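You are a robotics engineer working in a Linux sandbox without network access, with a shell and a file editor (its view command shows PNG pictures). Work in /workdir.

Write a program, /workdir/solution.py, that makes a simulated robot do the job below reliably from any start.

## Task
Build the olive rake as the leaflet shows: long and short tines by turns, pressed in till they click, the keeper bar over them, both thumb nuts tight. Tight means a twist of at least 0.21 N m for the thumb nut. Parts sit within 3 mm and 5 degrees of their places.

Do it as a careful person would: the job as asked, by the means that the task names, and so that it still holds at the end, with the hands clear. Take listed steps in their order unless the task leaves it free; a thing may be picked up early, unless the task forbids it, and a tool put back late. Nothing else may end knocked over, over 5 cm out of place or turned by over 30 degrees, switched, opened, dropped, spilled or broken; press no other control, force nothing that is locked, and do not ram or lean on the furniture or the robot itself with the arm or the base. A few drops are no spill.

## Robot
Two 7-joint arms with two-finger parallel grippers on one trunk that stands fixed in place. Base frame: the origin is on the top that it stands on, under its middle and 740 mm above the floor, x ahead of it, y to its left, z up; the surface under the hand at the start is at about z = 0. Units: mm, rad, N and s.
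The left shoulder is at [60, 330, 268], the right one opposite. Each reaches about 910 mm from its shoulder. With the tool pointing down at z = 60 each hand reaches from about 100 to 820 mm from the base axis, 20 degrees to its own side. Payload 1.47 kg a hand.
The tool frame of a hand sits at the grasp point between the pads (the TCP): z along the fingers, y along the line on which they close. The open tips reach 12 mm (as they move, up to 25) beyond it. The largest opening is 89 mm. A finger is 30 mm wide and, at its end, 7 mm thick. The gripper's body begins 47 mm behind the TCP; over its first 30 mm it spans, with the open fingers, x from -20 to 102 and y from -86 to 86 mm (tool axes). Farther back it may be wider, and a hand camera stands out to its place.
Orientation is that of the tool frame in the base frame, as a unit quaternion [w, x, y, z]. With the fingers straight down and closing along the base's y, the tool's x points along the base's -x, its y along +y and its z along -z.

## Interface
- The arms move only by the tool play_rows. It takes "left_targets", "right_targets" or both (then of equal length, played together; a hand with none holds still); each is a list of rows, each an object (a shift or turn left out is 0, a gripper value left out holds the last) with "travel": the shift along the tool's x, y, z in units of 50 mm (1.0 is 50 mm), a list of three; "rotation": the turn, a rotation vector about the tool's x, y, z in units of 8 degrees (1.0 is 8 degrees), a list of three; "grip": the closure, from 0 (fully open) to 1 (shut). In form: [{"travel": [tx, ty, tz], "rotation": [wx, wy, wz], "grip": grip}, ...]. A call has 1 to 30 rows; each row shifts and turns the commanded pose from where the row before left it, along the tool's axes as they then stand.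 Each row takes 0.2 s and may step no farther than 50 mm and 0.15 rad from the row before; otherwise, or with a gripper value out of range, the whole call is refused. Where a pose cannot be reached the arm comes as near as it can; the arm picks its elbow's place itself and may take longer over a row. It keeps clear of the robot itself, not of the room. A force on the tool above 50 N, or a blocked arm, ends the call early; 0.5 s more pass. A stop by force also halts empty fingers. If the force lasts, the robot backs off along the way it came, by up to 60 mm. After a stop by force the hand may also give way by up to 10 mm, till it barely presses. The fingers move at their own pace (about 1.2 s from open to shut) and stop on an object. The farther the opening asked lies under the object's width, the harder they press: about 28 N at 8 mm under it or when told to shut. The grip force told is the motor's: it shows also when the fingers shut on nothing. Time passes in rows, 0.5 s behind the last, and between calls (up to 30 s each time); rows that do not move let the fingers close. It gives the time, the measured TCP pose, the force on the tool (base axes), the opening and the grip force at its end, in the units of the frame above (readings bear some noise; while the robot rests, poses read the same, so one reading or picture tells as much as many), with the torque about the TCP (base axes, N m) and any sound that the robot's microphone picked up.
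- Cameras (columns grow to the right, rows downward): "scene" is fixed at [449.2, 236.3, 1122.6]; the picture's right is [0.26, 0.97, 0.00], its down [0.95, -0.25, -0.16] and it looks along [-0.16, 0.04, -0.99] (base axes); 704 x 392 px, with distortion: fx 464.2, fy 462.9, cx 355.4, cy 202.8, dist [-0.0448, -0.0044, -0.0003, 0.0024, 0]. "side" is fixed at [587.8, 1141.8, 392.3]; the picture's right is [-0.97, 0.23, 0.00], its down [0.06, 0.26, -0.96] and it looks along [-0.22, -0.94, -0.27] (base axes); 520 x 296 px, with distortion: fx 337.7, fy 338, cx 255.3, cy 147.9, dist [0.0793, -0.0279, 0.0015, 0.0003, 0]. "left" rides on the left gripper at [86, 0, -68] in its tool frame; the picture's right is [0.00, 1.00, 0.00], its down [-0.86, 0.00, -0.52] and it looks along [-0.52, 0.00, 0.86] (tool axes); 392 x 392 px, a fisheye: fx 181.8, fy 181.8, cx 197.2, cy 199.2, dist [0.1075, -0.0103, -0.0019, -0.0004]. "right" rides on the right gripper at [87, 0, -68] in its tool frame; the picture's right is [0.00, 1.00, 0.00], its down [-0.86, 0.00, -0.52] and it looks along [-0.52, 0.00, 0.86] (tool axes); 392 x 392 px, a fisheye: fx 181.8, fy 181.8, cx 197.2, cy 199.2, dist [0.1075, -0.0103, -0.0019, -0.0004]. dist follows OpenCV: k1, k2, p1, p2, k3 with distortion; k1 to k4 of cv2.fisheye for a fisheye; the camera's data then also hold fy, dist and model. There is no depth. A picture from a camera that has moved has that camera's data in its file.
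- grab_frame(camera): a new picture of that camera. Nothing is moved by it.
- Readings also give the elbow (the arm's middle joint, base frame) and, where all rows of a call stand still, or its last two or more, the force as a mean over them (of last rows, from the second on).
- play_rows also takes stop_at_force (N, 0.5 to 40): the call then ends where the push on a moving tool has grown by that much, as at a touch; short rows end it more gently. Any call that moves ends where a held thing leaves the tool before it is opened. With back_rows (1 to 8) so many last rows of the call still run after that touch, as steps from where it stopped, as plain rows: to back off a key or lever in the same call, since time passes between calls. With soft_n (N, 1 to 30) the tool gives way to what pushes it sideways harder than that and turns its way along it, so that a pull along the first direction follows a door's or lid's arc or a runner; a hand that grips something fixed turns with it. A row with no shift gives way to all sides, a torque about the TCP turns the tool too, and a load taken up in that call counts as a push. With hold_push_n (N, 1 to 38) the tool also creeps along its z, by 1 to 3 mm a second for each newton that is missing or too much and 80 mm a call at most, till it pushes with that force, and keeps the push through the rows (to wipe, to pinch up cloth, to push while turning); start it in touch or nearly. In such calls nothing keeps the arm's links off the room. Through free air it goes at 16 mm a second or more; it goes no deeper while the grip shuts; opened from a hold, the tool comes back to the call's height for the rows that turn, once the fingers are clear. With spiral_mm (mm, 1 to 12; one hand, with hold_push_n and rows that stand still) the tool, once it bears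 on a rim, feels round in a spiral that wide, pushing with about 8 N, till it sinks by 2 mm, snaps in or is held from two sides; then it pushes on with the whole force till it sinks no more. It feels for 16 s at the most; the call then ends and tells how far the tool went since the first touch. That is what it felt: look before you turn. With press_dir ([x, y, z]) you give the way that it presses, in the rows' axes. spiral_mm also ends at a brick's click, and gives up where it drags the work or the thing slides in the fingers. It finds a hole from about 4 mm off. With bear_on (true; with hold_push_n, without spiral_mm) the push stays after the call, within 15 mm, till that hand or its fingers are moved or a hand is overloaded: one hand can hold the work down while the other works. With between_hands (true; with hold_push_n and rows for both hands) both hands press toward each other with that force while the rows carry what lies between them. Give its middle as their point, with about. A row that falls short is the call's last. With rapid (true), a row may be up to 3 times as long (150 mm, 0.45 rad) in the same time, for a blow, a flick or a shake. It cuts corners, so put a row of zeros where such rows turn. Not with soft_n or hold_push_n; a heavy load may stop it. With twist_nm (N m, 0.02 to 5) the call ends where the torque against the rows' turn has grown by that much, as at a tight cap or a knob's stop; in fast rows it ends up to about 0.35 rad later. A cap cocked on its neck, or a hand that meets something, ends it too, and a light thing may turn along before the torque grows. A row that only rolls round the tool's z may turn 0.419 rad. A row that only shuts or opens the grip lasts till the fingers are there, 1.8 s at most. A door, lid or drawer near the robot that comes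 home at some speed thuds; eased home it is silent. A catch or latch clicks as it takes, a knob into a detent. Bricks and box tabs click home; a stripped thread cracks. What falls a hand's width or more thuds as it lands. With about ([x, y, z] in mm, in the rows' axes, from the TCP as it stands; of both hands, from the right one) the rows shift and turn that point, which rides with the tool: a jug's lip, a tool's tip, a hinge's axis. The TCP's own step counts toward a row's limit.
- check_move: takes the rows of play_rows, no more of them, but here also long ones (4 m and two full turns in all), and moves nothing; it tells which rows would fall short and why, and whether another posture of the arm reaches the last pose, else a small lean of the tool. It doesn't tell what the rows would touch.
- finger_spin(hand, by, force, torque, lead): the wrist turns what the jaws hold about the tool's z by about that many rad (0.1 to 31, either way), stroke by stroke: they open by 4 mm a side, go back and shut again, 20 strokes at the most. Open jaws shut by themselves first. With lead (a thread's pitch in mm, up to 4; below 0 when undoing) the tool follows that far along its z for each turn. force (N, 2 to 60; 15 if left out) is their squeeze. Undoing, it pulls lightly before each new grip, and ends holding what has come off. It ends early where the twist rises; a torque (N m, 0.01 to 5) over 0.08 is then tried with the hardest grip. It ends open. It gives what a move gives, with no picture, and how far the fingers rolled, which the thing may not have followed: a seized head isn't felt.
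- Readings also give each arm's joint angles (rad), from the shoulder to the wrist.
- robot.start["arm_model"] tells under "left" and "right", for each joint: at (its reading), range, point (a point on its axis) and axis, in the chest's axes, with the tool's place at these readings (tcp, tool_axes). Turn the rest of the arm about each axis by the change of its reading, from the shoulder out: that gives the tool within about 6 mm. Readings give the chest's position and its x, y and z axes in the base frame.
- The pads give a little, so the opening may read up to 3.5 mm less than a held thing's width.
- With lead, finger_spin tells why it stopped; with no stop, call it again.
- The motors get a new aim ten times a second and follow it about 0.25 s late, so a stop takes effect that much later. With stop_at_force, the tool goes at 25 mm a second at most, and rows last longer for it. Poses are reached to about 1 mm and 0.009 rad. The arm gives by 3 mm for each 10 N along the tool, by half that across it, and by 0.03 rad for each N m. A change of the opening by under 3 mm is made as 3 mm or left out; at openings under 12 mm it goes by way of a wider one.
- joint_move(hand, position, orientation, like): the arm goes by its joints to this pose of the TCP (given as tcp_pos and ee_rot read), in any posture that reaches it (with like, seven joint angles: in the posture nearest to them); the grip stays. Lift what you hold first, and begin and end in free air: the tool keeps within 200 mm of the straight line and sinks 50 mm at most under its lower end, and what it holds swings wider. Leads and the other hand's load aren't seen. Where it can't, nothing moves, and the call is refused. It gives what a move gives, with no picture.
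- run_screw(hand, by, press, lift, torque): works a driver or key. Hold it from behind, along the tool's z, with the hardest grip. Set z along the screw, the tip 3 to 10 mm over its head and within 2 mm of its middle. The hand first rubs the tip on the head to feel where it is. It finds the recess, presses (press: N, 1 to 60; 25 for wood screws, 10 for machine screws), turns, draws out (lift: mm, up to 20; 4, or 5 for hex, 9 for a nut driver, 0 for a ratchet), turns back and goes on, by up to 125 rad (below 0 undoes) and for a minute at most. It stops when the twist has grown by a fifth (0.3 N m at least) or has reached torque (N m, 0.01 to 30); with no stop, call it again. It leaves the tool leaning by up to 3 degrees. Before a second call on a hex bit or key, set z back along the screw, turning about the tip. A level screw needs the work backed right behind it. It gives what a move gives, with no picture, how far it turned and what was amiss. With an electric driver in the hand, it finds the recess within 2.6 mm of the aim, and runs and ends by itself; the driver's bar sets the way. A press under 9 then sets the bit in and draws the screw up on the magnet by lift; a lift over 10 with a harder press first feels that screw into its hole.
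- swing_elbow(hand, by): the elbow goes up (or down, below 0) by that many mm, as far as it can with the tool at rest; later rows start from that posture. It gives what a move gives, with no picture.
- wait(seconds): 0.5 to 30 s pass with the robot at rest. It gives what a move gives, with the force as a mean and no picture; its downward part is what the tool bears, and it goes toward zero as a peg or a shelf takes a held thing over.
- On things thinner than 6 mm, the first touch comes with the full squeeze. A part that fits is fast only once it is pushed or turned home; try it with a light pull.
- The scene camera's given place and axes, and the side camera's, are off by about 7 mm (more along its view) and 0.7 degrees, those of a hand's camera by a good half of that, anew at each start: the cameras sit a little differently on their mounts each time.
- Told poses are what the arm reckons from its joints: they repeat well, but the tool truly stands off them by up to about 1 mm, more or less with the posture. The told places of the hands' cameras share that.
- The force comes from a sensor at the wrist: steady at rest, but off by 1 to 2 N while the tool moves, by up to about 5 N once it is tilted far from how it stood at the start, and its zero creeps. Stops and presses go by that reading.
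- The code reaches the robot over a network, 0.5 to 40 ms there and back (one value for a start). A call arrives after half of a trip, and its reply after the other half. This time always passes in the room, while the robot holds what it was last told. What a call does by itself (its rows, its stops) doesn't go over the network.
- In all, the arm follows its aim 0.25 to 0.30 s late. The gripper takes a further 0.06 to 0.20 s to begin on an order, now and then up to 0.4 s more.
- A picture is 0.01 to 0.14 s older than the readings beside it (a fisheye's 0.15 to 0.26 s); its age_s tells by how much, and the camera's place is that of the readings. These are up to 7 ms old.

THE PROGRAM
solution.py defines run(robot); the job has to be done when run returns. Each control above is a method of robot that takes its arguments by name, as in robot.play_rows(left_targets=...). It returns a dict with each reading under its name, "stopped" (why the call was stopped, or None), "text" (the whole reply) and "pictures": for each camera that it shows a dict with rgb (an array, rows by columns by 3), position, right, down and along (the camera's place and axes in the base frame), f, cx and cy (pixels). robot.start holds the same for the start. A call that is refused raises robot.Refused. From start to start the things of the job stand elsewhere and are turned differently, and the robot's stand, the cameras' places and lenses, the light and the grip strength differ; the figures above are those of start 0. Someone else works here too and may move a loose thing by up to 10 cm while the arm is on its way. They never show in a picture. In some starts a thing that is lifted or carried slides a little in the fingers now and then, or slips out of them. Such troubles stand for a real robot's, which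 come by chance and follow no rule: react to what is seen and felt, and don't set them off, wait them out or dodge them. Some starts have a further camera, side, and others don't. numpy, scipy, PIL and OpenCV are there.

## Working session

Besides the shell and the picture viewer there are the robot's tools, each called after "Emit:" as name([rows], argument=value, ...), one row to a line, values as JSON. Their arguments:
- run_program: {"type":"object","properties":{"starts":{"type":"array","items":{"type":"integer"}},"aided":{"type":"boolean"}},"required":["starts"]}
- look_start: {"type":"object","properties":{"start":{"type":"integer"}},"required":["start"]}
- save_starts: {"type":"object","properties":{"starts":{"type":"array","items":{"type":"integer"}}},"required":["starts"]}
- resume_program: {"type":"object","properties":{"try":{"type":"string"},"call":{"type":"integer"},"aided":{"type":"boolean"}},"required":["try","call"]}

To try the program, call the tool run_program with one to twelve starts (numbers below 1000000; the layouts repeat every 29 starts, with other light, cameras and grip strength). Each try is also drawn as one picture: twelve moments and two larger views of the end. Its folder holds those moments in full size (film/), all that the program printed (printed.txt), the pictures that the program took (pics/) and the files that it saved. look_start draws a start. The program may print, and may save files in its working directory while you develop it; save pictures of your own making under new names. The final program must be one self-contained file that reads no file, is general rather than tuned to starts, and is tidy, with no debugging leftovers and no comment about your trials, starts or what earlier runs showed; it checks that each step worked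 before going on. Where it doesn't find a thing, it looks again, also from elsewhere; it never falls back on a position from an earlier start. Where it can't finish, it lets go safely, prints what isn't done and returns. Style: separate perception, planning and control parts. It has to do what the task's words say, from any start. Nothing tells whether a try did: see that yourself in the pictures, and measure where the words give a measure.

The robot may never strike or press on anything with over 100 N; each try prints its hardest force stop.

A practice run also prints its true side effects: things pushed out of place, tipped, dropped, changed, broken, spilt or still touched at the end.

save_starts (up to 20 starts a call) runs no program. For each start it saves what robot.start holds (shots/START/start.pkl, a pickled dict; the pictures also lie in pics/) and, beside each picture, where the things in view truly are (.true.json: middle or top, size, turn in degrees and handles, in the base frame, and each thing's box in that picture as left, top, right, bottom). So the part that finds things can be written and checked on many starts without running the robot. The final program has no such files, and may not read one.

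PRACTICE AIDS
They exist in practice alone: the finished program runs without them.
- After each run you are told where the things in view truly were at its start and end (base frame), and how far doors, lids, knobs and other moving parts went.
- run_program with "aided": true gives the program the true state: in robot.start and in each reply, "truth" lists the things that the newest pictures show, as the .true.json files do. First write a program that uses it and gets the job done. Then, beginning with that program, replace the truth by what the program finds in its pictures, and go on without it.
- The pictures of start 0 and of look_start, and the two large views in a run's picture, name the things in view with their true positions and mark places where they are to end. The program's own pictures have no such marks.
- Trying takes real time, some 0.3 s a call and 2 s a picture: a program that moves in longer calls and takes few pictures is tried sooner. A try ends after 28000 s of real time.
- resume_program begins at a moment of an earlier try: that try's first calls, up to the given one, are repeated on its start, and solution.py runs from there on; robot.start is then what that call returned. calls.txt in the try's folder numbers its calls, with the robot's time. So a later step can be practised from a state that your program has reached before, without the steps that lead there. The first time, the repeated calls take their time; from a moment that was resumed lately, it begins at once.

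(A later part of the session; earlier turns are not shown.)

```bash
cd /workdir && cat src/e_plan.py src/h_arm.py
```

```text
# ======================================================================================
# Planning
# ======================================================================================

TRANSIT_Z = 320.0      # the hand passes over everything on the table at this height
CARRY_Z = 45.0         # a part is carried this low as far as it can be
HOVER = 45.0           # the hand waits this far behind a hold, for a last look
TINE_OPENING, NUT_OPENING, BAR_OPENING = 22.0, 44.0, 50.0
CAMERA = vec(87.0, 0.0, -68.0)

# The idle arm's joints. Stowed, its bulky shoulder housing is turned away from the middle.
STANDBY = vec(0.44, 0.0, 0.0, 1.57, 0.0, 1.57, 0.0)
STOWED = vec(-2.0, 0.15, 2.44, 1.6, 0.1, 1.65, 0.0)


class Kinematics:
    """One arm's joints, for many poses at once."""

    def __init__(self, model, chest):
        self.zero = np.array(model["at"])
        self.limits = np.array(model["range"])
        self.points = chest.to_base(model["point"])
        self.axes = np.array(model["axis"]) @ chest.R.T
        self.axes /= norm(self.axes)[:, None]
        tool_axes = Rotation.from_matrix(np.array(model["tool_axes"]).T).as_matrix()
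        self.tool = Pose(chest.to_base(model["tcp"]), chest.R @ tool_axes)
        self.shoulder = self.points[0]
        self.sense = np.sign(self.axes[0, 2])

    def forward(self, joints):
        """TCP places, tool axes, and a point on and the direction of each joint's axis."""
        R, shift = np.tile(np.eye(3), (len(joints), 1, 1)), np.zeros((len(joints), 3))
        points, axes = [], []
        for i, (point, axis) in enumerate(zip(self.points, self.axes)):
            points.append(R @ point + shift)
            axes.append(R @ axis)
            R = R @ turn((joints[:, i, None] - self.zero[i]) * axis)
            shift = points[-1] - R @ point
        return R @ self.tool.p + shift, R @ self.tool.R, np.stack(points, 1), np.stack(axes, 1)

    def pose_at(self, joints):
        places, tool_axes, _, _ = self.forward(joints[None])
        return Pose(places[0], tool_axes[0])

    def solve(self, poses):
        """Elbow-up joint angles for the poses, and which of them are in reach."""
        p, R = np.array([pose.p for pose in poses]), np.array([pose.R for pose in poses])
        joints = np.tile([0.0, 0.0, 0.0, 1.4, 0.0, 1.4, 0.0], (len(poses), 1))
        joints[:, 0] = self.sense * bearing(p - 250 * R[:, :, 2] - self.shoulder)
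        joints[:, 6] = -self.sense * np.array([self.split(pose)[1] for pose in poses])
        free = [0, 1, 3, 4, 5, 6]
        for _ in range(30):
            tcp, tool_axes, points, axes = self.forward(joints)
            error = np.hstack([(p - tcp) / 300, turn_vector(R @ tool_axes.transpose(0, 2, 1))])
            if abs(error).max() < 1e-3:
                break
            J = np.concatenate([np.cross(axes, tcp[:, None] - points) / 300, axes], 2)[:, free]
            step = np.linalg.solve(J @ J.transpose(0, 2, 1) + 1e-4 * np.eye(6),
                                   J @ error[..., None])[..., 0]
            joints[:, free] += step / np.maximum(1.0, abs(step).max(1, keepdims=True) / 0.4)
        margin = vec(0.1, 0.05, 0.1, 0.01, 0.1, 0.05, 0.1)
        within = (joints > self.limits[:, 0] + margin) & (joints < self.limits[:, 1] - margin)
        return joints, (abs(error).max(1) < 3e-3) & within.all(1) & (joints[:, 3] > 0.45)

    def links(self, joints):
        """Spheres around the arm from the shoulder to the wrist: middles and radii."""
        _, _, points, axes = self.forward(joints)
        shoulder, upper, elbow, wrist, flange = (points[:, i] for i in (1, 2, 3, 5, 6))
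        middles = [shoulder + self.sense * out * axes[:, 1] for out in (-10, 65)]
        middles += [shoulder + t * (upper - shoulder) for t in (0.35, 0.7, 1.0)]
        middles += [elbow + side * 45 * axes[:, 3] for side in (-1, 1)]
        middles += [elbow + t * (wrist - elbow) for t in (0.25, 0.5, 0.75)]
        middles += [wrist + side * 45 * axes[:, 5] for side in (-1, 1)]
        middles += [flange, (flange + wrist) / 2]
        return np.stack(middles, 1), vec(*[55] * 5, *[50] * 5, *[45] * 4)

    def split(self, pose):
        """The tool's lean (a rotation vector in its own axes) and its roll from the arm's plane."""
        relative = turn(-UP * bearing(pose.p - self.shoulder)) @ pose.R
        axis = np.cross(-UP, relative[:, 2])
        lean = axis / (norm(axis) + 1e-12) * np.arctan2(norm(axis), -relative[2, 2])
        return lean @ relative, bearing(turn(-lean) @ relative[:, 0])

    def join(self, point, lean, roll):
        return Pose(point, pointing_down(bearing(point - self.shoulder) + roll) @ turn(lean))

    def sweep(self, start, goal, start_roll=None):
        """Poses a row apart from start to goal, round the shoulder and within the wrist's range."""
        (lean0, roll0), (lean1, roll1) = self.split(start), self.split(goal)
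        if start_roll is not None:
            roll0 = start_roll + wrap(roll0 - start_roll)
        offsets = [(pose.p - self.shoulder) * vec(1, 1, 0) for pose in (start, goal)]
        (radius0, radius1), (angle0, angle1) = norm(offsets), bearing(np.array(offsets))
        line = offsets[0] + np.linspace(0, 1, 30)[:, None] * (offsets[1] - offsets[0])
        straight = norm(line).min() > min(radius0, radius1, 280.0) - 1.0

        def pose_at(t):
            point = start.p + t * (goal.p - start.p)
            if not straight:
                outward = heading(angle0 + t * (angle1 - angle0))
                point = at_height(self.shoulder + (radius0 + t * (radius1 - radius0)) * outward,
                                  point[2])
            return self.join(point, lean0 + t * (lean1 - lean0), roll0 + t * (roll1 - roll0))

        count = 1
        while True:
            poses = [pose_at(t) for t in np.linspace(0, 1, count + 1)]
            stride = max(max(a.gap(b)[0] / 45, a.gap(b)[1] / 0.135) for a, b in zip(poses, poses[1:]))
            if stride <= 1 and count >= abs(roll1 - roll0) / 0.3:
                return poses[1:]
            count = max(count + 1, int(count * stride))


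def straight_line(start, goal, step=45.0, angle=0.135):
    distance, rotation = start.gap(goal)
    count = int(max(1, np.ceil(distance / step), np.ceil(rotation / angle)))
    spin = turn_vector(start.R.T @ goal.R)
    return [Pose(start.p + t * (goal.p - start.p), start.R @ turn(t * spin))
            for t in np.arange(1, count + 1) / count]


def through(corners):
    """Straight lines from corner to corner."""
    return [pose for a, b in zip(corners, corners[1:]) if a.gap(b)[0] > 0.1 for pose in straight_line(a, b)]


def eased(start, poses):
    """The same path in rows of half the length."""
    halves = [Pose((a.p + b.p) / 2, a.R @ turn(turn_vector(a.R.T @ b.R) / 2))
              for a, b in zip([start] + poses, poses)]
    return [pose for pair in zip(halves, poses) for pose in pair]


def tip_reach(width):
    """How far the fingertips reach beyond the TCP at this opening."""
    return np.sqrt(55.0 ** 2 - ((width - 18.0) / 2) ** 2) - 29.9


def box_points(xs, ys, zs, spacing=22.0):
    spans = [np.linspace(low, high, int(abs(high - low) / spacing) + 2) for low, high in (xs, ys, zs)]
    return np.array(list(itertools.product(*spans)))


def hand_parts(width):
    """Points that fill the hand's parts, in tool axes: fingers and their links, body, camera."""
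    half, tip = width / 2, tip_reach(width)
    parts = []
    for side in (-1, 1):
        parts.append(np.vstack([box_points((-15, 15), (side * half, side * (half + 7)), (tip, tip)),
                                box_points((-15, 15), (side * half, side * (half + 13)), (-14, 5))]))
        parts.append(np.vstack([box_points((-18, 18), (side * half, side * (half + 24)), (-25, -25)),
                                box_points((-20, 20), (0, side * (half + 42)), (-78, -47))]))
    parts.append(box_points((-36, 36), (-52, 52), (-150, -79), 36.0))
    parts.append(box_points((-58, -36), (-14, 14), (-120, -82), 40.0))
    parts.append(np.vstack([box_points((68, 104), (-22, 22), (-105, -47)),
                            box_points((40, 100), (-20, 20), (-150, -120), 40.0)]))
    return parts


class Box:
    def __init__(self, frame, xs, ys, zs):
        low, high = np.sort([xs, ys, zs]).T
        self.frame, self.half = Pose(frame.to_base((low + high) / 2), frame.R), (high - low) / 2

    def distance(self, points):
        beyond = abs(self.frame.to_local(points)) - self.half
        return norm(np.maximum(beyond, 0.0)) + np.minimum(beyond.max(-1), 0.0)

    def outline(self):
        """Clouds of points that cover it piece by piece."""
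        return [self.frame.to_base(box_points(*np.outer(self.half + 4.0, [-1, 1]), 60.0))]


class Rod:
    def __init__(self, start, end, radius):
        self.start, self.span, self.radius = np.array(start, float), np.subtract(end, start), radius

    def distance(self, points):
        offsets = points - self.start
        along = np.clip(offsets @ self.span / (self.span @ self.span + 1e-9), 0.0, 1.0)
        return norm(offsets - along[..., None] * self.span) - self.radius

    def outline(self):
        ball = box_points((-1, 1), (-1, 1), (-1, 1), 1.0)
        ball = (self.radius + 4.0) * ball / np.maximum(norm(ball), 0.1)[:, None]
        ends = self.start + np.outer(np.linspace(0, 1, int(norm(self.span) / 60) + 2), self.span)
        return [np.vstack([a + ball, b + ball]) for a, b in zip(ends, ends[1:])]


def robot_body(shoulders):
    """The robot's fixed parts: its camera mast and the arms' pedestals."""
    base = Pose.level([0, 0, 0], 0.0)
    body = {"mast foot": Rod([0, 0, -20], [0, 0, 10], 52.0),
            "mast neck": Rod([0, 0, 40], [0, 0, 70], 40.0),
            "mast plate": Box(base, (-115, 68), (-30, 30), (88, 112)),
            "mast": Rod([0, 0, 110], [-200, 0, 830], 22.0)}
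    for hand, shoulder in shoulders.items():
        foot = Pose.level(at_height(shoulder, 0), 0.0)
        body[hand + " flange"] = Box(foot, (-58, 58), (-58, 58), (0, 10))
        body[hand + " pedestal"] = Rod(foot.p, shoulder, 50.0)
    return body


def surroundings(head, leaflet_front):
    """The head in its jig, and the room behind it that belongs to the leaflet and the wall."""
    things = {"head": Box(head, (-170, 170), (-16, 16), (80, BAR_SEAT)),
              "head's neck": Box(head, (-116, 116), (-16, 16), (0, 80)),
              "jig plate": Box(head, (-150, 150), (-45, 45), (0, 12)),
              "jig ring": Box(head, (-26, 26), (-28, 28), (0, 30)),
              "wall": Box(head, (-1500, 1500), (450, 900), (0, 1500))}
    for u in STUDS:
        things[f"jig post {u}"] = Box(head, np.sign(u) * vec(115, 141), (-28, 28), (0, 110))
        things[f"stud {u}"] = Rod(head.to_base([u, 0, BAR_SEAT]), head.to_base([u, 0, STUD_TOP - 4]), 4.0)
    for u, front in leaflet_front:
        leaning = Pose(head.to_base([u, front, 0]), head.R @ turn([-0.35, 0, 0]))
        things[f"leaflet {u}"] = Box(leaning, (-45, 45), (0, 400), (0, 290))
    return things


@dataclass
class Mover:
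    """An arm with what it carries (points in tool axes) among the things it has to avoid."""
    kinematics: Kinematics
    hand: str
    shape: np.ndarray
    obstacles: dict

    def clearance(self, poses):
        """The least gap to any obstacle at each pose; -inf where it is out of reach."""
        joints, reached = self.kinematics.solve(poses)
        points = np.array([pose.to_base(self.shape) for pose in poses])
        links, radii = self.kinematics.links(joints)
        # The links' spheres are generous, and the robot has the last word on its own body.
        radii = radii - 15.0
        gap = (links[..., 2] - radii).min(1)
        gap = np.minimum(gap, norm(points[:, :, None] - links[:, None, :5]).min((1, 2)) - 55.0)
        for name, thing in self.obstacles.items():
            gap = np.minimum(gap, thing.distance(points).min(1))
            if name not in (self.hand + " flange", self.hand + " pedestal"):
                gap = np.minimum(gap, (thing.distance(links[:, 2:]) - radii[2:]).min(1))
        above_table = points[..., 2].min(1) > 0.0
        return np.where(reached & above_table, gap, -np.inf)

    def is_clear(self, poses, margin):
        return self.clearance(poses[:1] + eased(poses[0], poses[1:])).min() >= margin

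    def ways_up(self, pose, height, margin):
        """Poses at transit height, the plainest first, that have a clear way to `pose`."""
        lean, roll = self.kinematics.split(pose)
        outward = heading(bearing(pose.p - self.kinematics.shoulder))
        sideways = np.cross(UP, outward)
        for z in dict.fromkeys([max(height, pose.p[2]), height, height + 80]):
            for out, side in [(0, 0), (70, 0), (-70, 0), (0, 80), (0, -80), (150, 0), (-150, 0),
                              (90, 120), (90, -120), (-90, 120), (-90, -120), (-240, 0)]:
                point = at_height(pose.p + out * outward + side * sideways, z)
                for kept in ((1.0, 0.0) if norm(lean) > 0.05 else (1.0,)):
                    via = self.kinematics.join(point, kept * lean, roll)
                    if self.is_clear(self.kinematics.sweep(pose, via), margin):
                        yield via

    def routes(self, start, start_roll, goal, height):
        """Clear paths from start to goal, as lists of poses, the plainest first."""
        sweep = self.kinematics.sweep
        margin = min(15.0, self.clearance([goal])[0] - 2.0)
        start_gap = self.clearance([start])[0]
        if not np.isfinite(margin):
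            return
        if np.isfinite(start_gap):
            margin = min(margin, start_gap - 2.0)
        direct = sweep(start, goal, start_roll)
        skip = 0 if np.isfinite(start_gap) else 2
        if self.is_clear(direct[skip:] + [goal], margin):
            yield direct
        exits = list(itertools.islice(self.ways_up(start, height, margin), 3)) or [start.raised(40)]
        for entry in itertools.islice(self.ways_up(goal, height, margin), 4):
            for exit_ in exits:
                across = sweep(exit_, entry, start_roll)
                if self.is_clear(across[skip:] + [entry], margin):
                    yield sweep(start, exit_) + across + sweep(entry, goal)

    def low_routes(self, start, start_roll, goal, head):
        """Clear paths to a goal by the head that stay low till they are beside it."""
        margin = min(12.0, self.clearance([start, goal]).min() - 2.0)
        (from_u, _, _), (u, n, _) = head.to_local([start.p, goal.p])
        drop = goal.to_base(self.shape)[:, 2].min() - CARRY_Z
        for out, lane in [(0, -75), (0, -95), (70, -75), (90, -20)] if margin > 0.0 else []:
            beside = goal.shifted(head.R @ vec(out * np.sign(u), lane - n, 0.0))
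            low, lane_u = beside.raised(-drop), u + out * np.sign(u)
            for via_u in (lane_u, 190.0 * np.sign(from_u), from_u):
                via = low.shifted((via_u - lane_u) * head.R[:, 0])
                path = self.kinematics.sweep(start, via, start_roll) + through([via, low, beside, goal])
                if self.is_clear(path, margin):
                    yield path


def viewing_poses(target, distance, yaws, slant):
    """Poses in which the hand's camera sees the target past the fingers, as (cost, pose)."""
    poses = []
    for yaw, tilt, aside in itertools.product(yaws, (0.0, -0.35, 0.35), (0.0, -0.5, 0.5)):
        sight = vec(-np.sin(slant), aside, np.cos(slant))
        pose = Pose.placing(CAMERA + distance * sight / norm(sight), target, pointing_down(yaw, tilt))
        poses.append((600 * abs(tilt) + 600 * abs(aside), pose))
    return poses


def tap_offsets(count):
    """Places round an aim at which to feel for a hole, more of them along x than across."""
    grid = [(2.4 * (i + j % 2 / 2), 2.1 * j) for i in range(-6, 6) for j in range(-3, 4)]
    return np.array(sorted(grid, key=lambda offset: np.hypot(offset[0], 1.5 * offset[1]))[:count])


def backed_off(pose, by):
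    return pose.shifted(-by * pose.R[:, 2])


def fingertip_height(pose, width):
    return pose.to_base(np.vstack(hand_parts(width)[:4]))[:, 2].min()


def resting(point, R, local, width, height):
    """The hand with its point `local` over `point` and its lowest fingertip at `height`."""
    pose = Pose.placing(local, point, R)
    return pose.raised(height - fingertip_height(pose, width))


def nut_holds(place, shoulder):
    """Ways to take a nut off the table by its rim, as (cost, pose)."""
    holds = []
    for tilt, roll in itertools.product((0, -14, 14, -27, 30, 45), range(-150, 151, 15)):
        R = pointing_down(bearing(place - shoulder) + np.radians(roll), np.radians(tilt))
        pad = vec(-np.clip(0.4 * tilt, -8, 8), 0.0, 20.0)
        cost = (20 + 0.3 * abs(tilt) if tilt else 0) + 0.02 * abs(roll)
        holds.append((cost, resting(place, R, pad, 2 * NUT_RADIUS, 3.0 if tilt else 5.5)))
    return holds


def bar_holds(bar, offsets, tilts):
    """Ways to take the bar by its sides, so far from its middle, as (cost, pose)."""
    holds = []
    for end, offset, tilt in itertools.product((0.0, np.pi), offsets, tilts):
        R = pointing_down(bar.yaw + end, np.radians(tilt))
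        pad = vec(0.0, 0.0, tip_reach(BAR_WIDTH))
        cost = 0.5 * abs(tilt - tilts[0]) + 0.1 * abs(offset - offsets[0])
        holds.append((cost, resting(bar.p + offset * heading(bar.yaw + end), R, pad, BAR_WIDTH, 1.5)))
    return holds


def tine_in_tool(along, slant, end, depth=8.0):
    """A tine's frame in tool axes, when the fingers lie across it and slant toward its foot."""
    R = turn([0.0, np.pi / 2 + np.radians(slant), 0.0]) @ turn(UP * end)
    hand = Pose.placing(UP * (tip_reach(TINE_OPENING) - depth), UP * along, R)
    return Pose.level([0, 0, 0], 0.0).within(hand)


def tine_holds(tine, grips):
    """Ways to take a fallen tine, for grips (cost, along, slant, end), as (cost, pose)."""
    holds = []
    for (cost, *grip), lean, depth in itertools.product(grips, (0, -12, 12, -24, 24), (8.0, 4.0, 1.0)):
        pose = Pose(tine.p, tine.R @ turn(UP * np.radians(lean))).carrier(tine_in_tool(*grip, depth))
        pose = pose.raised(max(0.0, 0.3 - fingertip_height(pose, TINE_OPENING)))
        x, _, z = pose.to_local(tine.to_base(np.outer(grip[0] + np.arange(-20, 16), UP))).T
        on_pads = np.sum((abs(x) < 15.0) & (z < tip_reach(TINE_OPENING)))
        if on_pads >= 5:
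            holds.append((cost + abs(lean) + 2 * (8.0 - depth), pose))
    return holds


def squared(held):
    """A held tine's frame, drawn into the plane midway between the pads."""
    axis = held.R[:, 2] * vec(1, 0, 1)
    return Pose(held.p * vec(1, 0, 1), turn([0.0, np.arctan2(axis[0], axis[2]), 0.0]))


def standing_poses(held, feet):
    """The hand's poses that have the held tine upright at one of the feet, as (foot, pose)."""
    return [(foot, Pose.level(foot, yaw).carrier(held))
            for foot in feet for yaw in np.arange(24) * np.pi / 12]


# ======================================================================================
# Control
# ======================================================================================

class Trouble(Exception):
    """A step did not work."""


class Lost(Trouble):
    """The hand no longer holds its part."""


def grip_row(width):
    return {"grip": float(np.clip(1 - width / 88.9, 0.0, 1.0))}


class Arm:
    """One arm's moves and readings. `aim` follows the pose that the robot was last told."""

    def __init__(self, robot, hand, readings):
        self.robot, self.hand, self.readings = robot, hand, readings
        chest = Pose(np.array(readings["chest position"]), np.array(readings["chest axes"]).T)
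        self.kinematics = Kinematics(readings["arm_model"][hand], chest)
        self.aim = self.pose
        self.mount = np.zeros(6)
        self.load = None        # points of the held part, in tool axes
        self.taken_at = None    # the pose in which it was taken
        self.heard = ""

    def reading(self, name):
        return np.array(self.readings[f"{self.hand}_{name}"], float)

    @property
    def pose(self):
        return Pose(self.reading("tcp_pos"), Rotation.from_quat(np.roll(self.reading("ee_rot"), -1)).as_matrix())

    @property
    def width(self):
        return float(self.reading("width"))

    @property
    def roll(self):
        return -self.kinematics.sense * self.reading("joint angles")[6]

    @property
    def stowed(self):
        return abs(self.reading("joint angles")[2]) > 1.5

    def assume(self, joints):
        goal = self.kinematics.pose_at(joints)
        orientation = np.roll(Rotation.from_matrix(goal.R).as_quat(), 1)
        self.readings.update(self.robot.joint_move(hand=self.hand, position=goal.p.tolist(),
                                                   orientation=orientation.tolist(), like=joints.tolist()))
        self.aim = self.pose

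    def rows(self, poses):
        return [{"travel": (a.to_local(b.p) / 50.0).tolist(),
                 "rotation": (turn_vector(a.R.T @ b.R) / np.radians(8.0)).tolist()}
                for a, b in zip([self.aim] + poses, poses)]

    def play(self, rows, **options):
        """Plays the rows and tells whether they ran to their end."""
        reply = self.robot.play_rows(**{self.hand + "_targets": rows}, **options)
        self.readings.update(reply)
        self.heard += "".join(line for line in reply["text"].splitlines() if "heard" in line)
        if reply["stopped"]:
            self.aim = self.pose
        if self.load is not None and (self.width < 2.5 or "left the" in (reply["stopped"] or "")):
            self.load = None
            raise Lost("it slipped out of the fingers")
        return not reply["stopped"]

    def follow(self, poses, **options):
        for first in range(0, len(poses), 30):
            part = poses[first:first + 30]
            rows = self.rows(part)
            self.aim = part[-1]
            if not self.play(rows, **options):
                return False
        return True

    def go(self, poses):
        """Follows the poses through free air and makes sure of getting there."""
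        if not self.follow(poses):
            raise Trouble(f"the {self.hand} arm was stopped: {self.readings['stopped']}")
        distance, angle = self.pose.gap(poses[-1])
        if distance > 2.0 or angle > 0.015:
            self.aim = self.pose
            self.follow(straight_line(self.aim, poses[-1]))
            distance, angle = self.pose.gap(poses[-1])
        if distance > 6.0 or angle > 0.05:
            self.aim = self.pose
            raise Trouble(f"the {self.hand} arm fell short of its aim")

    def move(self, pose, step=45.0):
        self.go(straight_line(self.aim, pose, step))

    def shift(self, by, step=45.0, **options):
        return self.follow(straight_line(self.aim, self.aim.shifted(by), step), **options)

    def centre(self, local, point, within=0.5):
        """Shifts the hand till its point `local` is measured at `point`."""
        for _ in range(2):
            error = point - self.pose.to_base(local)
            if norm(error) > within:
                self.shift(error)

    def feel_down(self, depth, force, step=4.0):
        """Lowers the hand by `depth` at most and tells whether it touched."""
        return not self.shift(-UP * depth, step, stop_at_force=force)

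    def feel_in(self, tip, mouth, depth, taps, step=4.0):
        """Lowers the held part's point `tip` into an opening, trying round about if it meets the rim."""
        sideways = self.aim.R[:, 1]
        for offset in tap_offsets(taps) @ [np.cross(sideways, UP), sideways]:
            self.centre(tip, mouth + offset + UP * 10.0)
            self.feel_down(10.0 + depth + 5.0, 4.0, step)
            sunk = mouth[2] - self.pose.to_base(tip)[2]
            if sunk > 5.5:
                return
            self.shift(UP * (10.0 + sunk), 8.0)
        raise Trouble("it does not go into its place")

    def push_till_click(self, limit):
        """Pushes down harder and harder, then eases off. Tells whether a click was heard."""
        for push in [5.0] + [2.0] * int(limit / 3.3):
            if "snap" in self.heard or self.reading("wrist_force")[2] > limit:
                break
            self.shift(-UP * push, 2.5)
        self.follow(straight_line(self.aim, self.pose, 5.0))
        return "snap" in self.heard

    def roll_rows(self, angle, count, sink=0.0):
        """Rows that turn the hand clockwise about its own z and let it sink along it."""
        self.aim = Pose(self.aim.to_base([0.0, 0.0, sink]), self.aim.R @ turn(UP * angle))
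        return [{"travel": [0.0, 0.0, sink / count / 50.0],
                 "rotation": [0.0, 0.0, angle / count / np.radians(8.0)]}] * count

    def allows(self, poses):
        """Whether the robot finds the whole path in reach and clear of itself."""
        stride = int(np.ceil(len(poses) / 30))
        rows = self.rows(poses[::-stride][::-1])
        try:
            return "every row is in reach" in self.robot.check_move(**{self.hand + "_targets": rows})["text"]
        except self.robot.Refused:
            return False

    def open(self, width):
        self.load = None
        if abs(self.width - width) > 2.0:
            self.play([grip_row(width)])

    def shut(self):
        self.play([grip_row(0.0)])
        return self.width

    def hold(self, points):
        """Notes that the fingers have a thing with this outline (base frame)."""
        self.load, self.taken_at = self.pose.to_local(points), self.pose

    def look(self):
        self.play([{"travel": [0.0, 0.0, 0.0]}])
        return self.view(self.robot.grab_frame(camera=self.hand)["pictures"][self.hand])

    def view(self, picture):
        view = View(picture, self.mount)
        for part in hand_parts(self.width)[:4]:
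            view.hide(self.pose.to_base(part * vec(1.1, 1.1, 1.0)))
        view.usable[int(view.centre[1] + 0.72 * view.focal[1]):] = 0
        return view

    def body(self):
        """The arm as it stands, as obstacles."""
        links, radii = self.kinematics.links(self.reading("joint angles")[None])
        parts = {f"link {i}": Rod(p, p, r) for i, (p, r) in enumerate(zip(links[0], radii))}
        half = self.width / 2 + 42
        parts["gripper"] = Box(self.pose, (-40, 40), (-half, half), (-150, 25))
        parts["camera"] = Box(self.pose, (0, 105), (-22, 22), (-150, -47))
        return parts
```

```bash
cd /workdir && cat src/j_bench.py src/k_survey.py
```

```text
class Bench:
    """Both arms and what is known of the table: getting about, looking, picking, putting down."""

    def __init__(self, robot):
        self.robot = robot
        readings = dict(robot.start)
        self.arms = [Arm(robot, hand, readings) for hand in HANDS]
        self.fixed = robot_body({arm.hand: arm.kinematics.shoulder for arm in self.arms})
        self.loose_bar, self.loose_nuts = None, []
        self.head, self.racks = None, {}
        self.worker = self.helper = self.busy = None

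    # ---- what stands where -------------------------------------------------------------

    def note_tine(self, foot, kind):
        self.fixed[f"tine {foot}"] = Rod(foot, foot + UP * (kind.length - 4), 4.5)

    def forget_tine(self, foot):
        self.fixed.pop(f"tine {foot}", None)

    def vacant_slots(self):
        return [foot for feet in self.racks.values() for foot in feet if f"tine {foot}" not in self.fixed]

    def things(self):
        things = dict(self.fixed)
        for number, place in enumerate(self.loose_nuts):
            things[f"loose nut {number}"] = Rod(place, place + UP * 2.0, NUT_RADIUS + 2.0)
        if self.loose_bar is not None:
            things["loose bar"] = Box(self.loose_bar, *BAR_EXTENT)
        return things

    def on_free_table(self, point, margin):
        u, n, _ = self.head.to_local(point)
        gap = min(thing.distance(at_height(point, 8.0)) for thing in self.fixed.values())
        return abs(u) < 650 and n > -390 and gap > margin

    def note_loose_things(self, view, around, half_x, half_y):
        """Renews what is known of the bar and the nuts in the part of the table that the view shows."""
        def covered(place):
            return view.shows(place) and np.all(abs(around.to_local(place)[:2]) < (half_x, half_y))

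        nuts = [place for score, place in find_nuts(view, around, half_x, half_y)
                if score > 0.35 and self.on_free_table(place, 8.0)]
        self.loose_nuts = [place for place in self.loose_nuts if not covered(place)] + nuts[:2]
        if "set bar" not in self.fixed:
            bar, score = find_bar(view, around, half_x, half_y)
            if score > 0.3 and self.on_free_table(bar.p, 5.0):
                self.loose_bar = bar
            elif self.loose_bar is not None and covered(self.loose_bar.p):
                self.loose_bar = None

    # ---- getting about -----------------------------------------------------------------

    def other(self, arm):
        return self.arms[1 - self.arms.index(arm)]

    def mover(self, arm, width=None, loaded=True):
        shape = hand_parts(arm.width if width is None else width)
        if loaded and arm.load is not None:
            shape.append(arm.load)
        idle_arm = self.other(arm).body() if self.other(arm) is not self.busy else {}
        return Mover(arm.kinematics, arm.hand, np.vstack(shape), {**self.things(), **idle_arm})

    def take_route(self, arm, routes, onward=()):
        for route in itertools.islice(routes, 4):
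            if arm.allows(route + list(onward)):
                arm.go(route if arm.load is None else eased(arm.aim, route))
                return True
        return False

    def travel(self, arm, goal, then=None, height=TRANSIT_Z):
        """Takes the hand to the goal, if it can get there and straight on to `then`."""
        return self.take_route(arm, self.mover(arm).routes(arm.aim, arm.roll, goal, height),
                               [] if then is None else straight_line(goal, then))

    def reach(self, arm, goals, height=TRANSIT_Z):
        """Takes the hand to the first of the goals that it can get to."""
        mover = self.mover(arm)
        roomy = (goal for first in range(0, len(goals), 40)
                 for goal, gap in zip(goals[first:], mover.clearance(goals[first:first + 40])) if gap > 10.0)
        return any(self.travel(arm, goal, height=height) for goal in itertools.islice(roomy, 8))

    def carry(self, goals):
        """Takes the held part to one of the goals by the head, low if it can, and gives that goal."""
        arm, mover = self.worker, self.mover(self.worker)
        for goal in goals:
            if self.take_route(arm, mover.low_routes(arm.aim, arm.roll, goal, self.head)):
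                return goal
        for goal in goals:
            if self.travel(arm, goal, height=TRANSIT_Z + 15.0):
                return goal
        raise Trouble("there is no way to carry it to the head")

    def park(self, arm):
        """Puts the arm out of the other's way, and out of the scene camera's."""
        if arm.stowed:
            return
        kinematics = arm.kinematics
        if arm is self.helper:
            goals = [kinematics.pose_at(STANDBY)]
        else:
            places = [at_height(kinematics.shoulder + 320 * heading(angle), z) for z in (400.0, 340.0)
                      for angle in np.radians((45, 65)) * np.sign(kinematics.shoulder[1])]
            goals = [kinematics.join(place, np.zeros(3), roll) for place in places for roll in (0.0, 1.2, -1.2)]
        if arm.pose.gap(goals[0])[0] > 20.0 and not self.reach(arm, goals, 400.0):
            raise Trouble(f"the {arm.hand} arm can't get out of the way")
        if arm is self.helper:
            arm.assume(STOWED)

    def use(self, arm):
        """Makes this the arm at work, with the other one parked."""
        if self.busy is not arm:
            self.busy = self.other(arm)
            self.park(self.busy)
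            self.busy = arm
        if arm.stowed:
            arm.assume(STANDBY)

    def draw_back(self, arm):
        """Takes the hand straight out of close quarters."""
        way = -arm.aim.R[:, 2] if arm.load is None else UP
        poses = [arm.aim.shifted(way * by) for by in np.arange(0.0, 201.0, 20.0)]
        gaps = np.minimum(self.mover(arm).clearance(poses), 14.0)
        gaps[0] -= 100.0 * (fingertip_height(arm.aim, arm.width) < 15.0)
        if np.argmax(gaps) > 0:
            arm.follow(straight_line(arm.aim, poses[np.argmax(gaps)], 15.0))

    # ---- looking -----------------------------------------------------------------------

    def masked(self, view, owner=None):
        """The view without the known things that could be taken for a loose part."""
        for name, thing in self.fixed.items():
            if name.startswith(("mast", "head", "set", "tine", "leaflet")):
                for points in thing.outline():
                    view.hide(points)
        for arm in self.arms:
            if arm is not owner:
                for part in hand_parts(arm.width):
                    view.hide(arm.pose.to_base(part))
        return view

    def look_from_afar(self):
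        return View(self.robot.grab_frame(camera="scene")["pictures"]["scene"])

    def look_at(self, target, distance, side=None, yaws=None, slant=0.25):
        """A picture of the target from that far, from above or from about `side`; or None."""
        arm = self.worker
        self.use(arm)
        if yaws is None:
            yaws = bearing(target - arm.kinematics.shoulder) + np.radians(np.arange(-140, 141, 20))
        screens = [thing for thing in self.fixed.values() if thing.distance(target) > 0.0]
        goals = []
        for cost, pose in viewing_poses(target, distance, yaws, slant):
            sight = pose.to_base(CAMERA) - target
            off = 0.0 if side is None else norm(sight / distance - side / norm(side))
            line = target + np.outer(np.linspace(0.0, 1.0, 30), sight)
            if off < 0.4 and all(thing.distance(line).min() > 0.0 for thing in screens):
                way, angle = arm.pose.gap(pose)
                goals.append((cost + 2000 * off + way + 100 * angle, pose))
        goals.sort(key=lambda goal: goal[0])
        return self.masked(arm.look(), arm) if self.reach(arm, [pose for _, pose in goals]) else None

    def look_closely(self, place, distances):
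        """A picture of the place from the first of these distances that can be had, or None."""
        return next(filter(None, (self.look_at(place, distance) for distance in distances)), None)

    def table_views(self, near=None):
        """Pictures of the table from ever new places, each with the frame and extent it covers."""
        places = [self.head.to_base([u, n, 0]) for u, n in [
            (-170, -170), (170, -170), (380, -130), (-380, -130), (0, -100), (250, 80), (-250, 80),
            (330, -280), (-330, -280), (0, 100), (520, 0), (-520, 0)]]
        if near is None:
            places.insert(0, None)
        else:
            places = [at_height(near, 0.0), None] + sorted(places, key=lambda place: norm(place - near))
        for place in places:
            if place is None:
                self.use(self.worker)
                self.park(self.worker)
                sight = self.masked(self.look_from_afar()), self.head, 650, 390
            else:
                sight = self.look_at(place, 400), Pose(place, self.head.R), 300, 300
            if sight[0] is not None:
                self.note_loose_things(*sight)
                yield sight

    # ---- picking and putting down ------------------------------------------------------

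    def approach(self, options, width, least_gap=3.0):
        """Takes a hand to just behind the best of the holds, given as (cost, arm, pose)."""
        ranked = []
        for arm in self.arms:
            own = [(cost, pose) for cost, owner, pose in options if owner is arm]
            if own:
                mover = self.mover(arm, width)
                gaps = np.minimum(*(mover.clearance([backed_off(pose, by) for _, pose in own])
                                    for by in (0.0, HOVER)))
                ranked += [(cost - 1.5 * min(gap, 22.0), arm, pose)
                           for (cost, pose), gap in zip(own, gaps) if gap > least_gap]
        ranked.sort(key=lambda option: option[0])
        for arm in dict.fromkeys(arm for _, arm, _ in ranked):
            self.use(arm)
            arm.open(width)
            for hold in [pose for _, owner, pose in ranked if owner is arm][:25]:
                if self.travel(arm, backed_off(hold, HOVER), hold):
                    return arm, hold
        raise Trouble("no hand can get at it")

    def pick(self, arm, hold, part, outline, widths, beyond=0.0):
        """Takes the thing whose frame is `part`, lifts it, and gives that frame in tool axes."""
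        opening, near = arm.width, backed_off(hold, 18.0)
        arm.move(near, 25.0)
        arm.centre(np.zeros(3), near.p)
        arm.shift(backed_off(hold, -beyond).p - near.p, 3.0, stop_at_force=5.0)
        if arm.pose.gap(hold)[0] > 3.5 + beyond or not widths[0] < arm.shut() < widths[1]:
            arm.open(opening)
            arm.move(backed_off(hold, HOVER), 25.0)
            raise Trouble("it did not come between the fingers")
        held = part.within(arm.pose)
        held.p[1] = 0.0
        arm.hold(arm.pose.carrying(held).to_base(outline))
        arm.shift(UP * 8.0, 4.0)
        arm.shift(backed_off(hold, HOVER).p - hold.p, 12.0)
        return held

    def set_aside(self, arm):
        """Puts the held thing down on the open table, lying as it was taken, and gives the place."""
        things, middle = self.things().values(), arm.load.mean(0)
        shoulder = at_height(self.worker.kinematics.shoulder, 0.0)
        places = [self.head.to_base([u, n, 0]) for u in range(-300, 301, 40) for n in (-115, -150, -190, -240)]
        places = [place for place in places if 290 < norm(place - shoulder) < 520
                  and min(thing.distance(place + UP * 10) for thing in things) > 60]
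        places.sort(key=lambda place: norm(place - arm.pose.to_base(middle)))
        rests = []
        for yaws, place in itertools.product([(0.0, np.pi), (-np.pi / 2, np.pi / 2)], places):
            for yaw in yaws:
                R = turn(UP * (self.head.yaw + yaw - arm.taken_at.yaw)) @ arm.taken_at.R
                rest = Pose.placing(middle, place, R)
                rests.append(rest.raised(-rest.to_base(arm.load)[:, 2].min()))
        gaps = self.mover(arm).clearance([rest.raised(15.0) for rest in rests])
        for rest in itertools.islice(itertools.compress(rests, gaps > 25.0), 12):
            if self.travel(arm, rest.raised(HOVER), rest.raised(2.0)):
                self.put_down(arm)
                return at_height(rest.to_base(middle), 0.0)
        raise Trouble("there is no room to put it down")

    def put_down(self, arm):
        """Lowers the held thing till it bears on something, and lets go of it."""
        arm.feel_down(arm.pose.to_base(arm.load)[:, 2].min() + 6.0, 3.0)
        arm.open(arm.width + 14.0)
        arm.follow(straight_line(arm.aim, backed_off(arm.aim, HOVER), 25.0))

    def free_hand(self):
        """After a mishap: gets the hand clear and empty. Gives the place where its load went."""
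        arm = self.busy
        if arm is None:
            return None
        try:
            self.draw_back(arm)
            if arm.load is not None:
                return self.set_aside(arm)
        except Trouble:
            if arm.load is not None:
                with contextlib.suppress(Lost):
                    self.put_down(arm)
        return at_height(arm.pose.p, 0.0)


class Step:
    """A step of the job. attempt() does it or raises Trouble, and may then be called again."""
    name, attempts = "", 6

    def __init__(self, bench):
        self.bench = bench
        self.near = None        # about where its part was left

    def attempt(self):
        raise NotImplementedError

    def carry_out(self):
        for _ in range(self.attempts):
            try:
                self.attempt()
                return True
            except (Trouble, self.bench.robot.Refused) as trouble:
                print(f"{self.name}: {trouble}")
                self.near = self.bench.free_hand()
        return False


class Survey(Step):
    """Finds the head, the racks and the leaflet, and learns how the worker's camera sits."""
    name, attempts = "finding the head and the racks", 2

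    def attempt(self):
        bench = self.bench
        self.locate_head()
        self.calibrate(bench.worker)
        bench.fixed.update(surroundings(bench.head, find_leaflet_front(bench.worker.look(), bench.head)))
        racks = dict(self.find_rack(side) for side in (-1, 1))
        if len(racks) < 2:
            raise Trouble("the racks can't be told apart")
        bench.racks = racks
        del bench.fixed["racks"]
        for kind, feet in racks.items():
            (u0, n, _), (u1, _, _) = bench.head.to_local([feet[0], feet[-1]])
            bench.fixed[f"{kind.name} rack"] = Box(bench.head, (min(u0, u1) - 30, max(u0, u1) + 30),
                                                   (n - 22, n + 22), (0, RACK_Z))
            for foot in feet:
                bench.note_tine(foot, kind)

    def overviews(self):
        """Sets of pictures of the whole table, from new places each time."""
        bench, pictures = self.bench, self.bench.robot.start["pictures"]
        if bench.head is None:
            yield [arm.view(pictures[arm.hand]) for arm in bench.arms] + [View(pictures["scene"])]
        for roll in (1.5, 0.0, -1.5):
            arms = [arm for arm in bench.arms if not arm.stowed]
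            for arm in arms:
                side = np.sign(arm.kinematics.shoulder[1])
                bench.reach(arm, [arm.kinematics.join(at_height(arm.pose.p, 420.0), np.zeros(3), side * roll)])
            yield [arm.look() for arm in arms] + [bench.look_from_afar()]

    def locate_head(self):
        bench = self.bench
        head = next(filter(None, map(find_head, self.overviews())), None)
        if head is None:
            raise Trouble("the rake head is not to be seen")
        bench.head = head
        bench.worker, bench.helper = sorted(bench.arms, key=lambda arm: head.to_local(arm.kinematics.shoulder)[1])
        bench.fixed.update(surroundings(head, [(u, 60.0) for u in LEAFLET_STRIPS]))
        bench.fixed["racks"] = Box(head, (-450, 450), (-40, 20), (0, 170))

    def calibrate(self, arm):
        """Looks at the sockets from several sides, to learn the head's place and the camera's."""
        bench, sightings = self.bench, []
        bench.use(arm)
        arm.open(TINE_OPENING)
        for turned, u, z in [(90, 0, 390), (180, -150, 285), (90, -110, 285), (90, 110, 285), (0, 150, 285),
                             (0, 0, 370), (45, 60, 300), (135, -60, 300), (90, 60, 320), (90, -60, 320)]:
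            R = pointing_down(bench.head.yaw + np.radians(turned))
            if not bench.reach(arm, [Pose.placing(CAMERA, bench.head.to_base([u, 0, z]), R)]):
                continue
            view = arm.look()
            if not sightings:
                bench.head = find_head([view]) or bench.head
            found = find_sockets(view, bench.head, 4.0 if sightings else 16.0)
            if len(found) >= (5 if sightings else 10):
                sightings.append((view.picture, found))
                bench.head, arm.mount, misfit = fit_head_and_mount(sightings, bench.head)
                if len(sightings) >= 6 and misfit < 0.8:
                    return
        raise Trouble("the head's sockets can't be measured")

    def find_rack(self, side):
        """Looks at a rack from behind, so that the bare table is the tines' background."""
        head = self.bench.head
        for distance, off in [(260, 0.0), (300, 0.5), (300, -0.5), (380, 0.0)]:
            yaws = head.yaw + np.pi / 2 + off + vec(0.0, 0.3, -0.3, 0.6, -0.6)
            view = self.bench.look_at(head.to_base([side * 315, -10, 60]), distance, yaws=yaws, slant=0.35)
            rack = view and find_rack(view, head, side)
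            if rack:
                return rack
        raise Trouble("a rack of tines is not to be seen")
```

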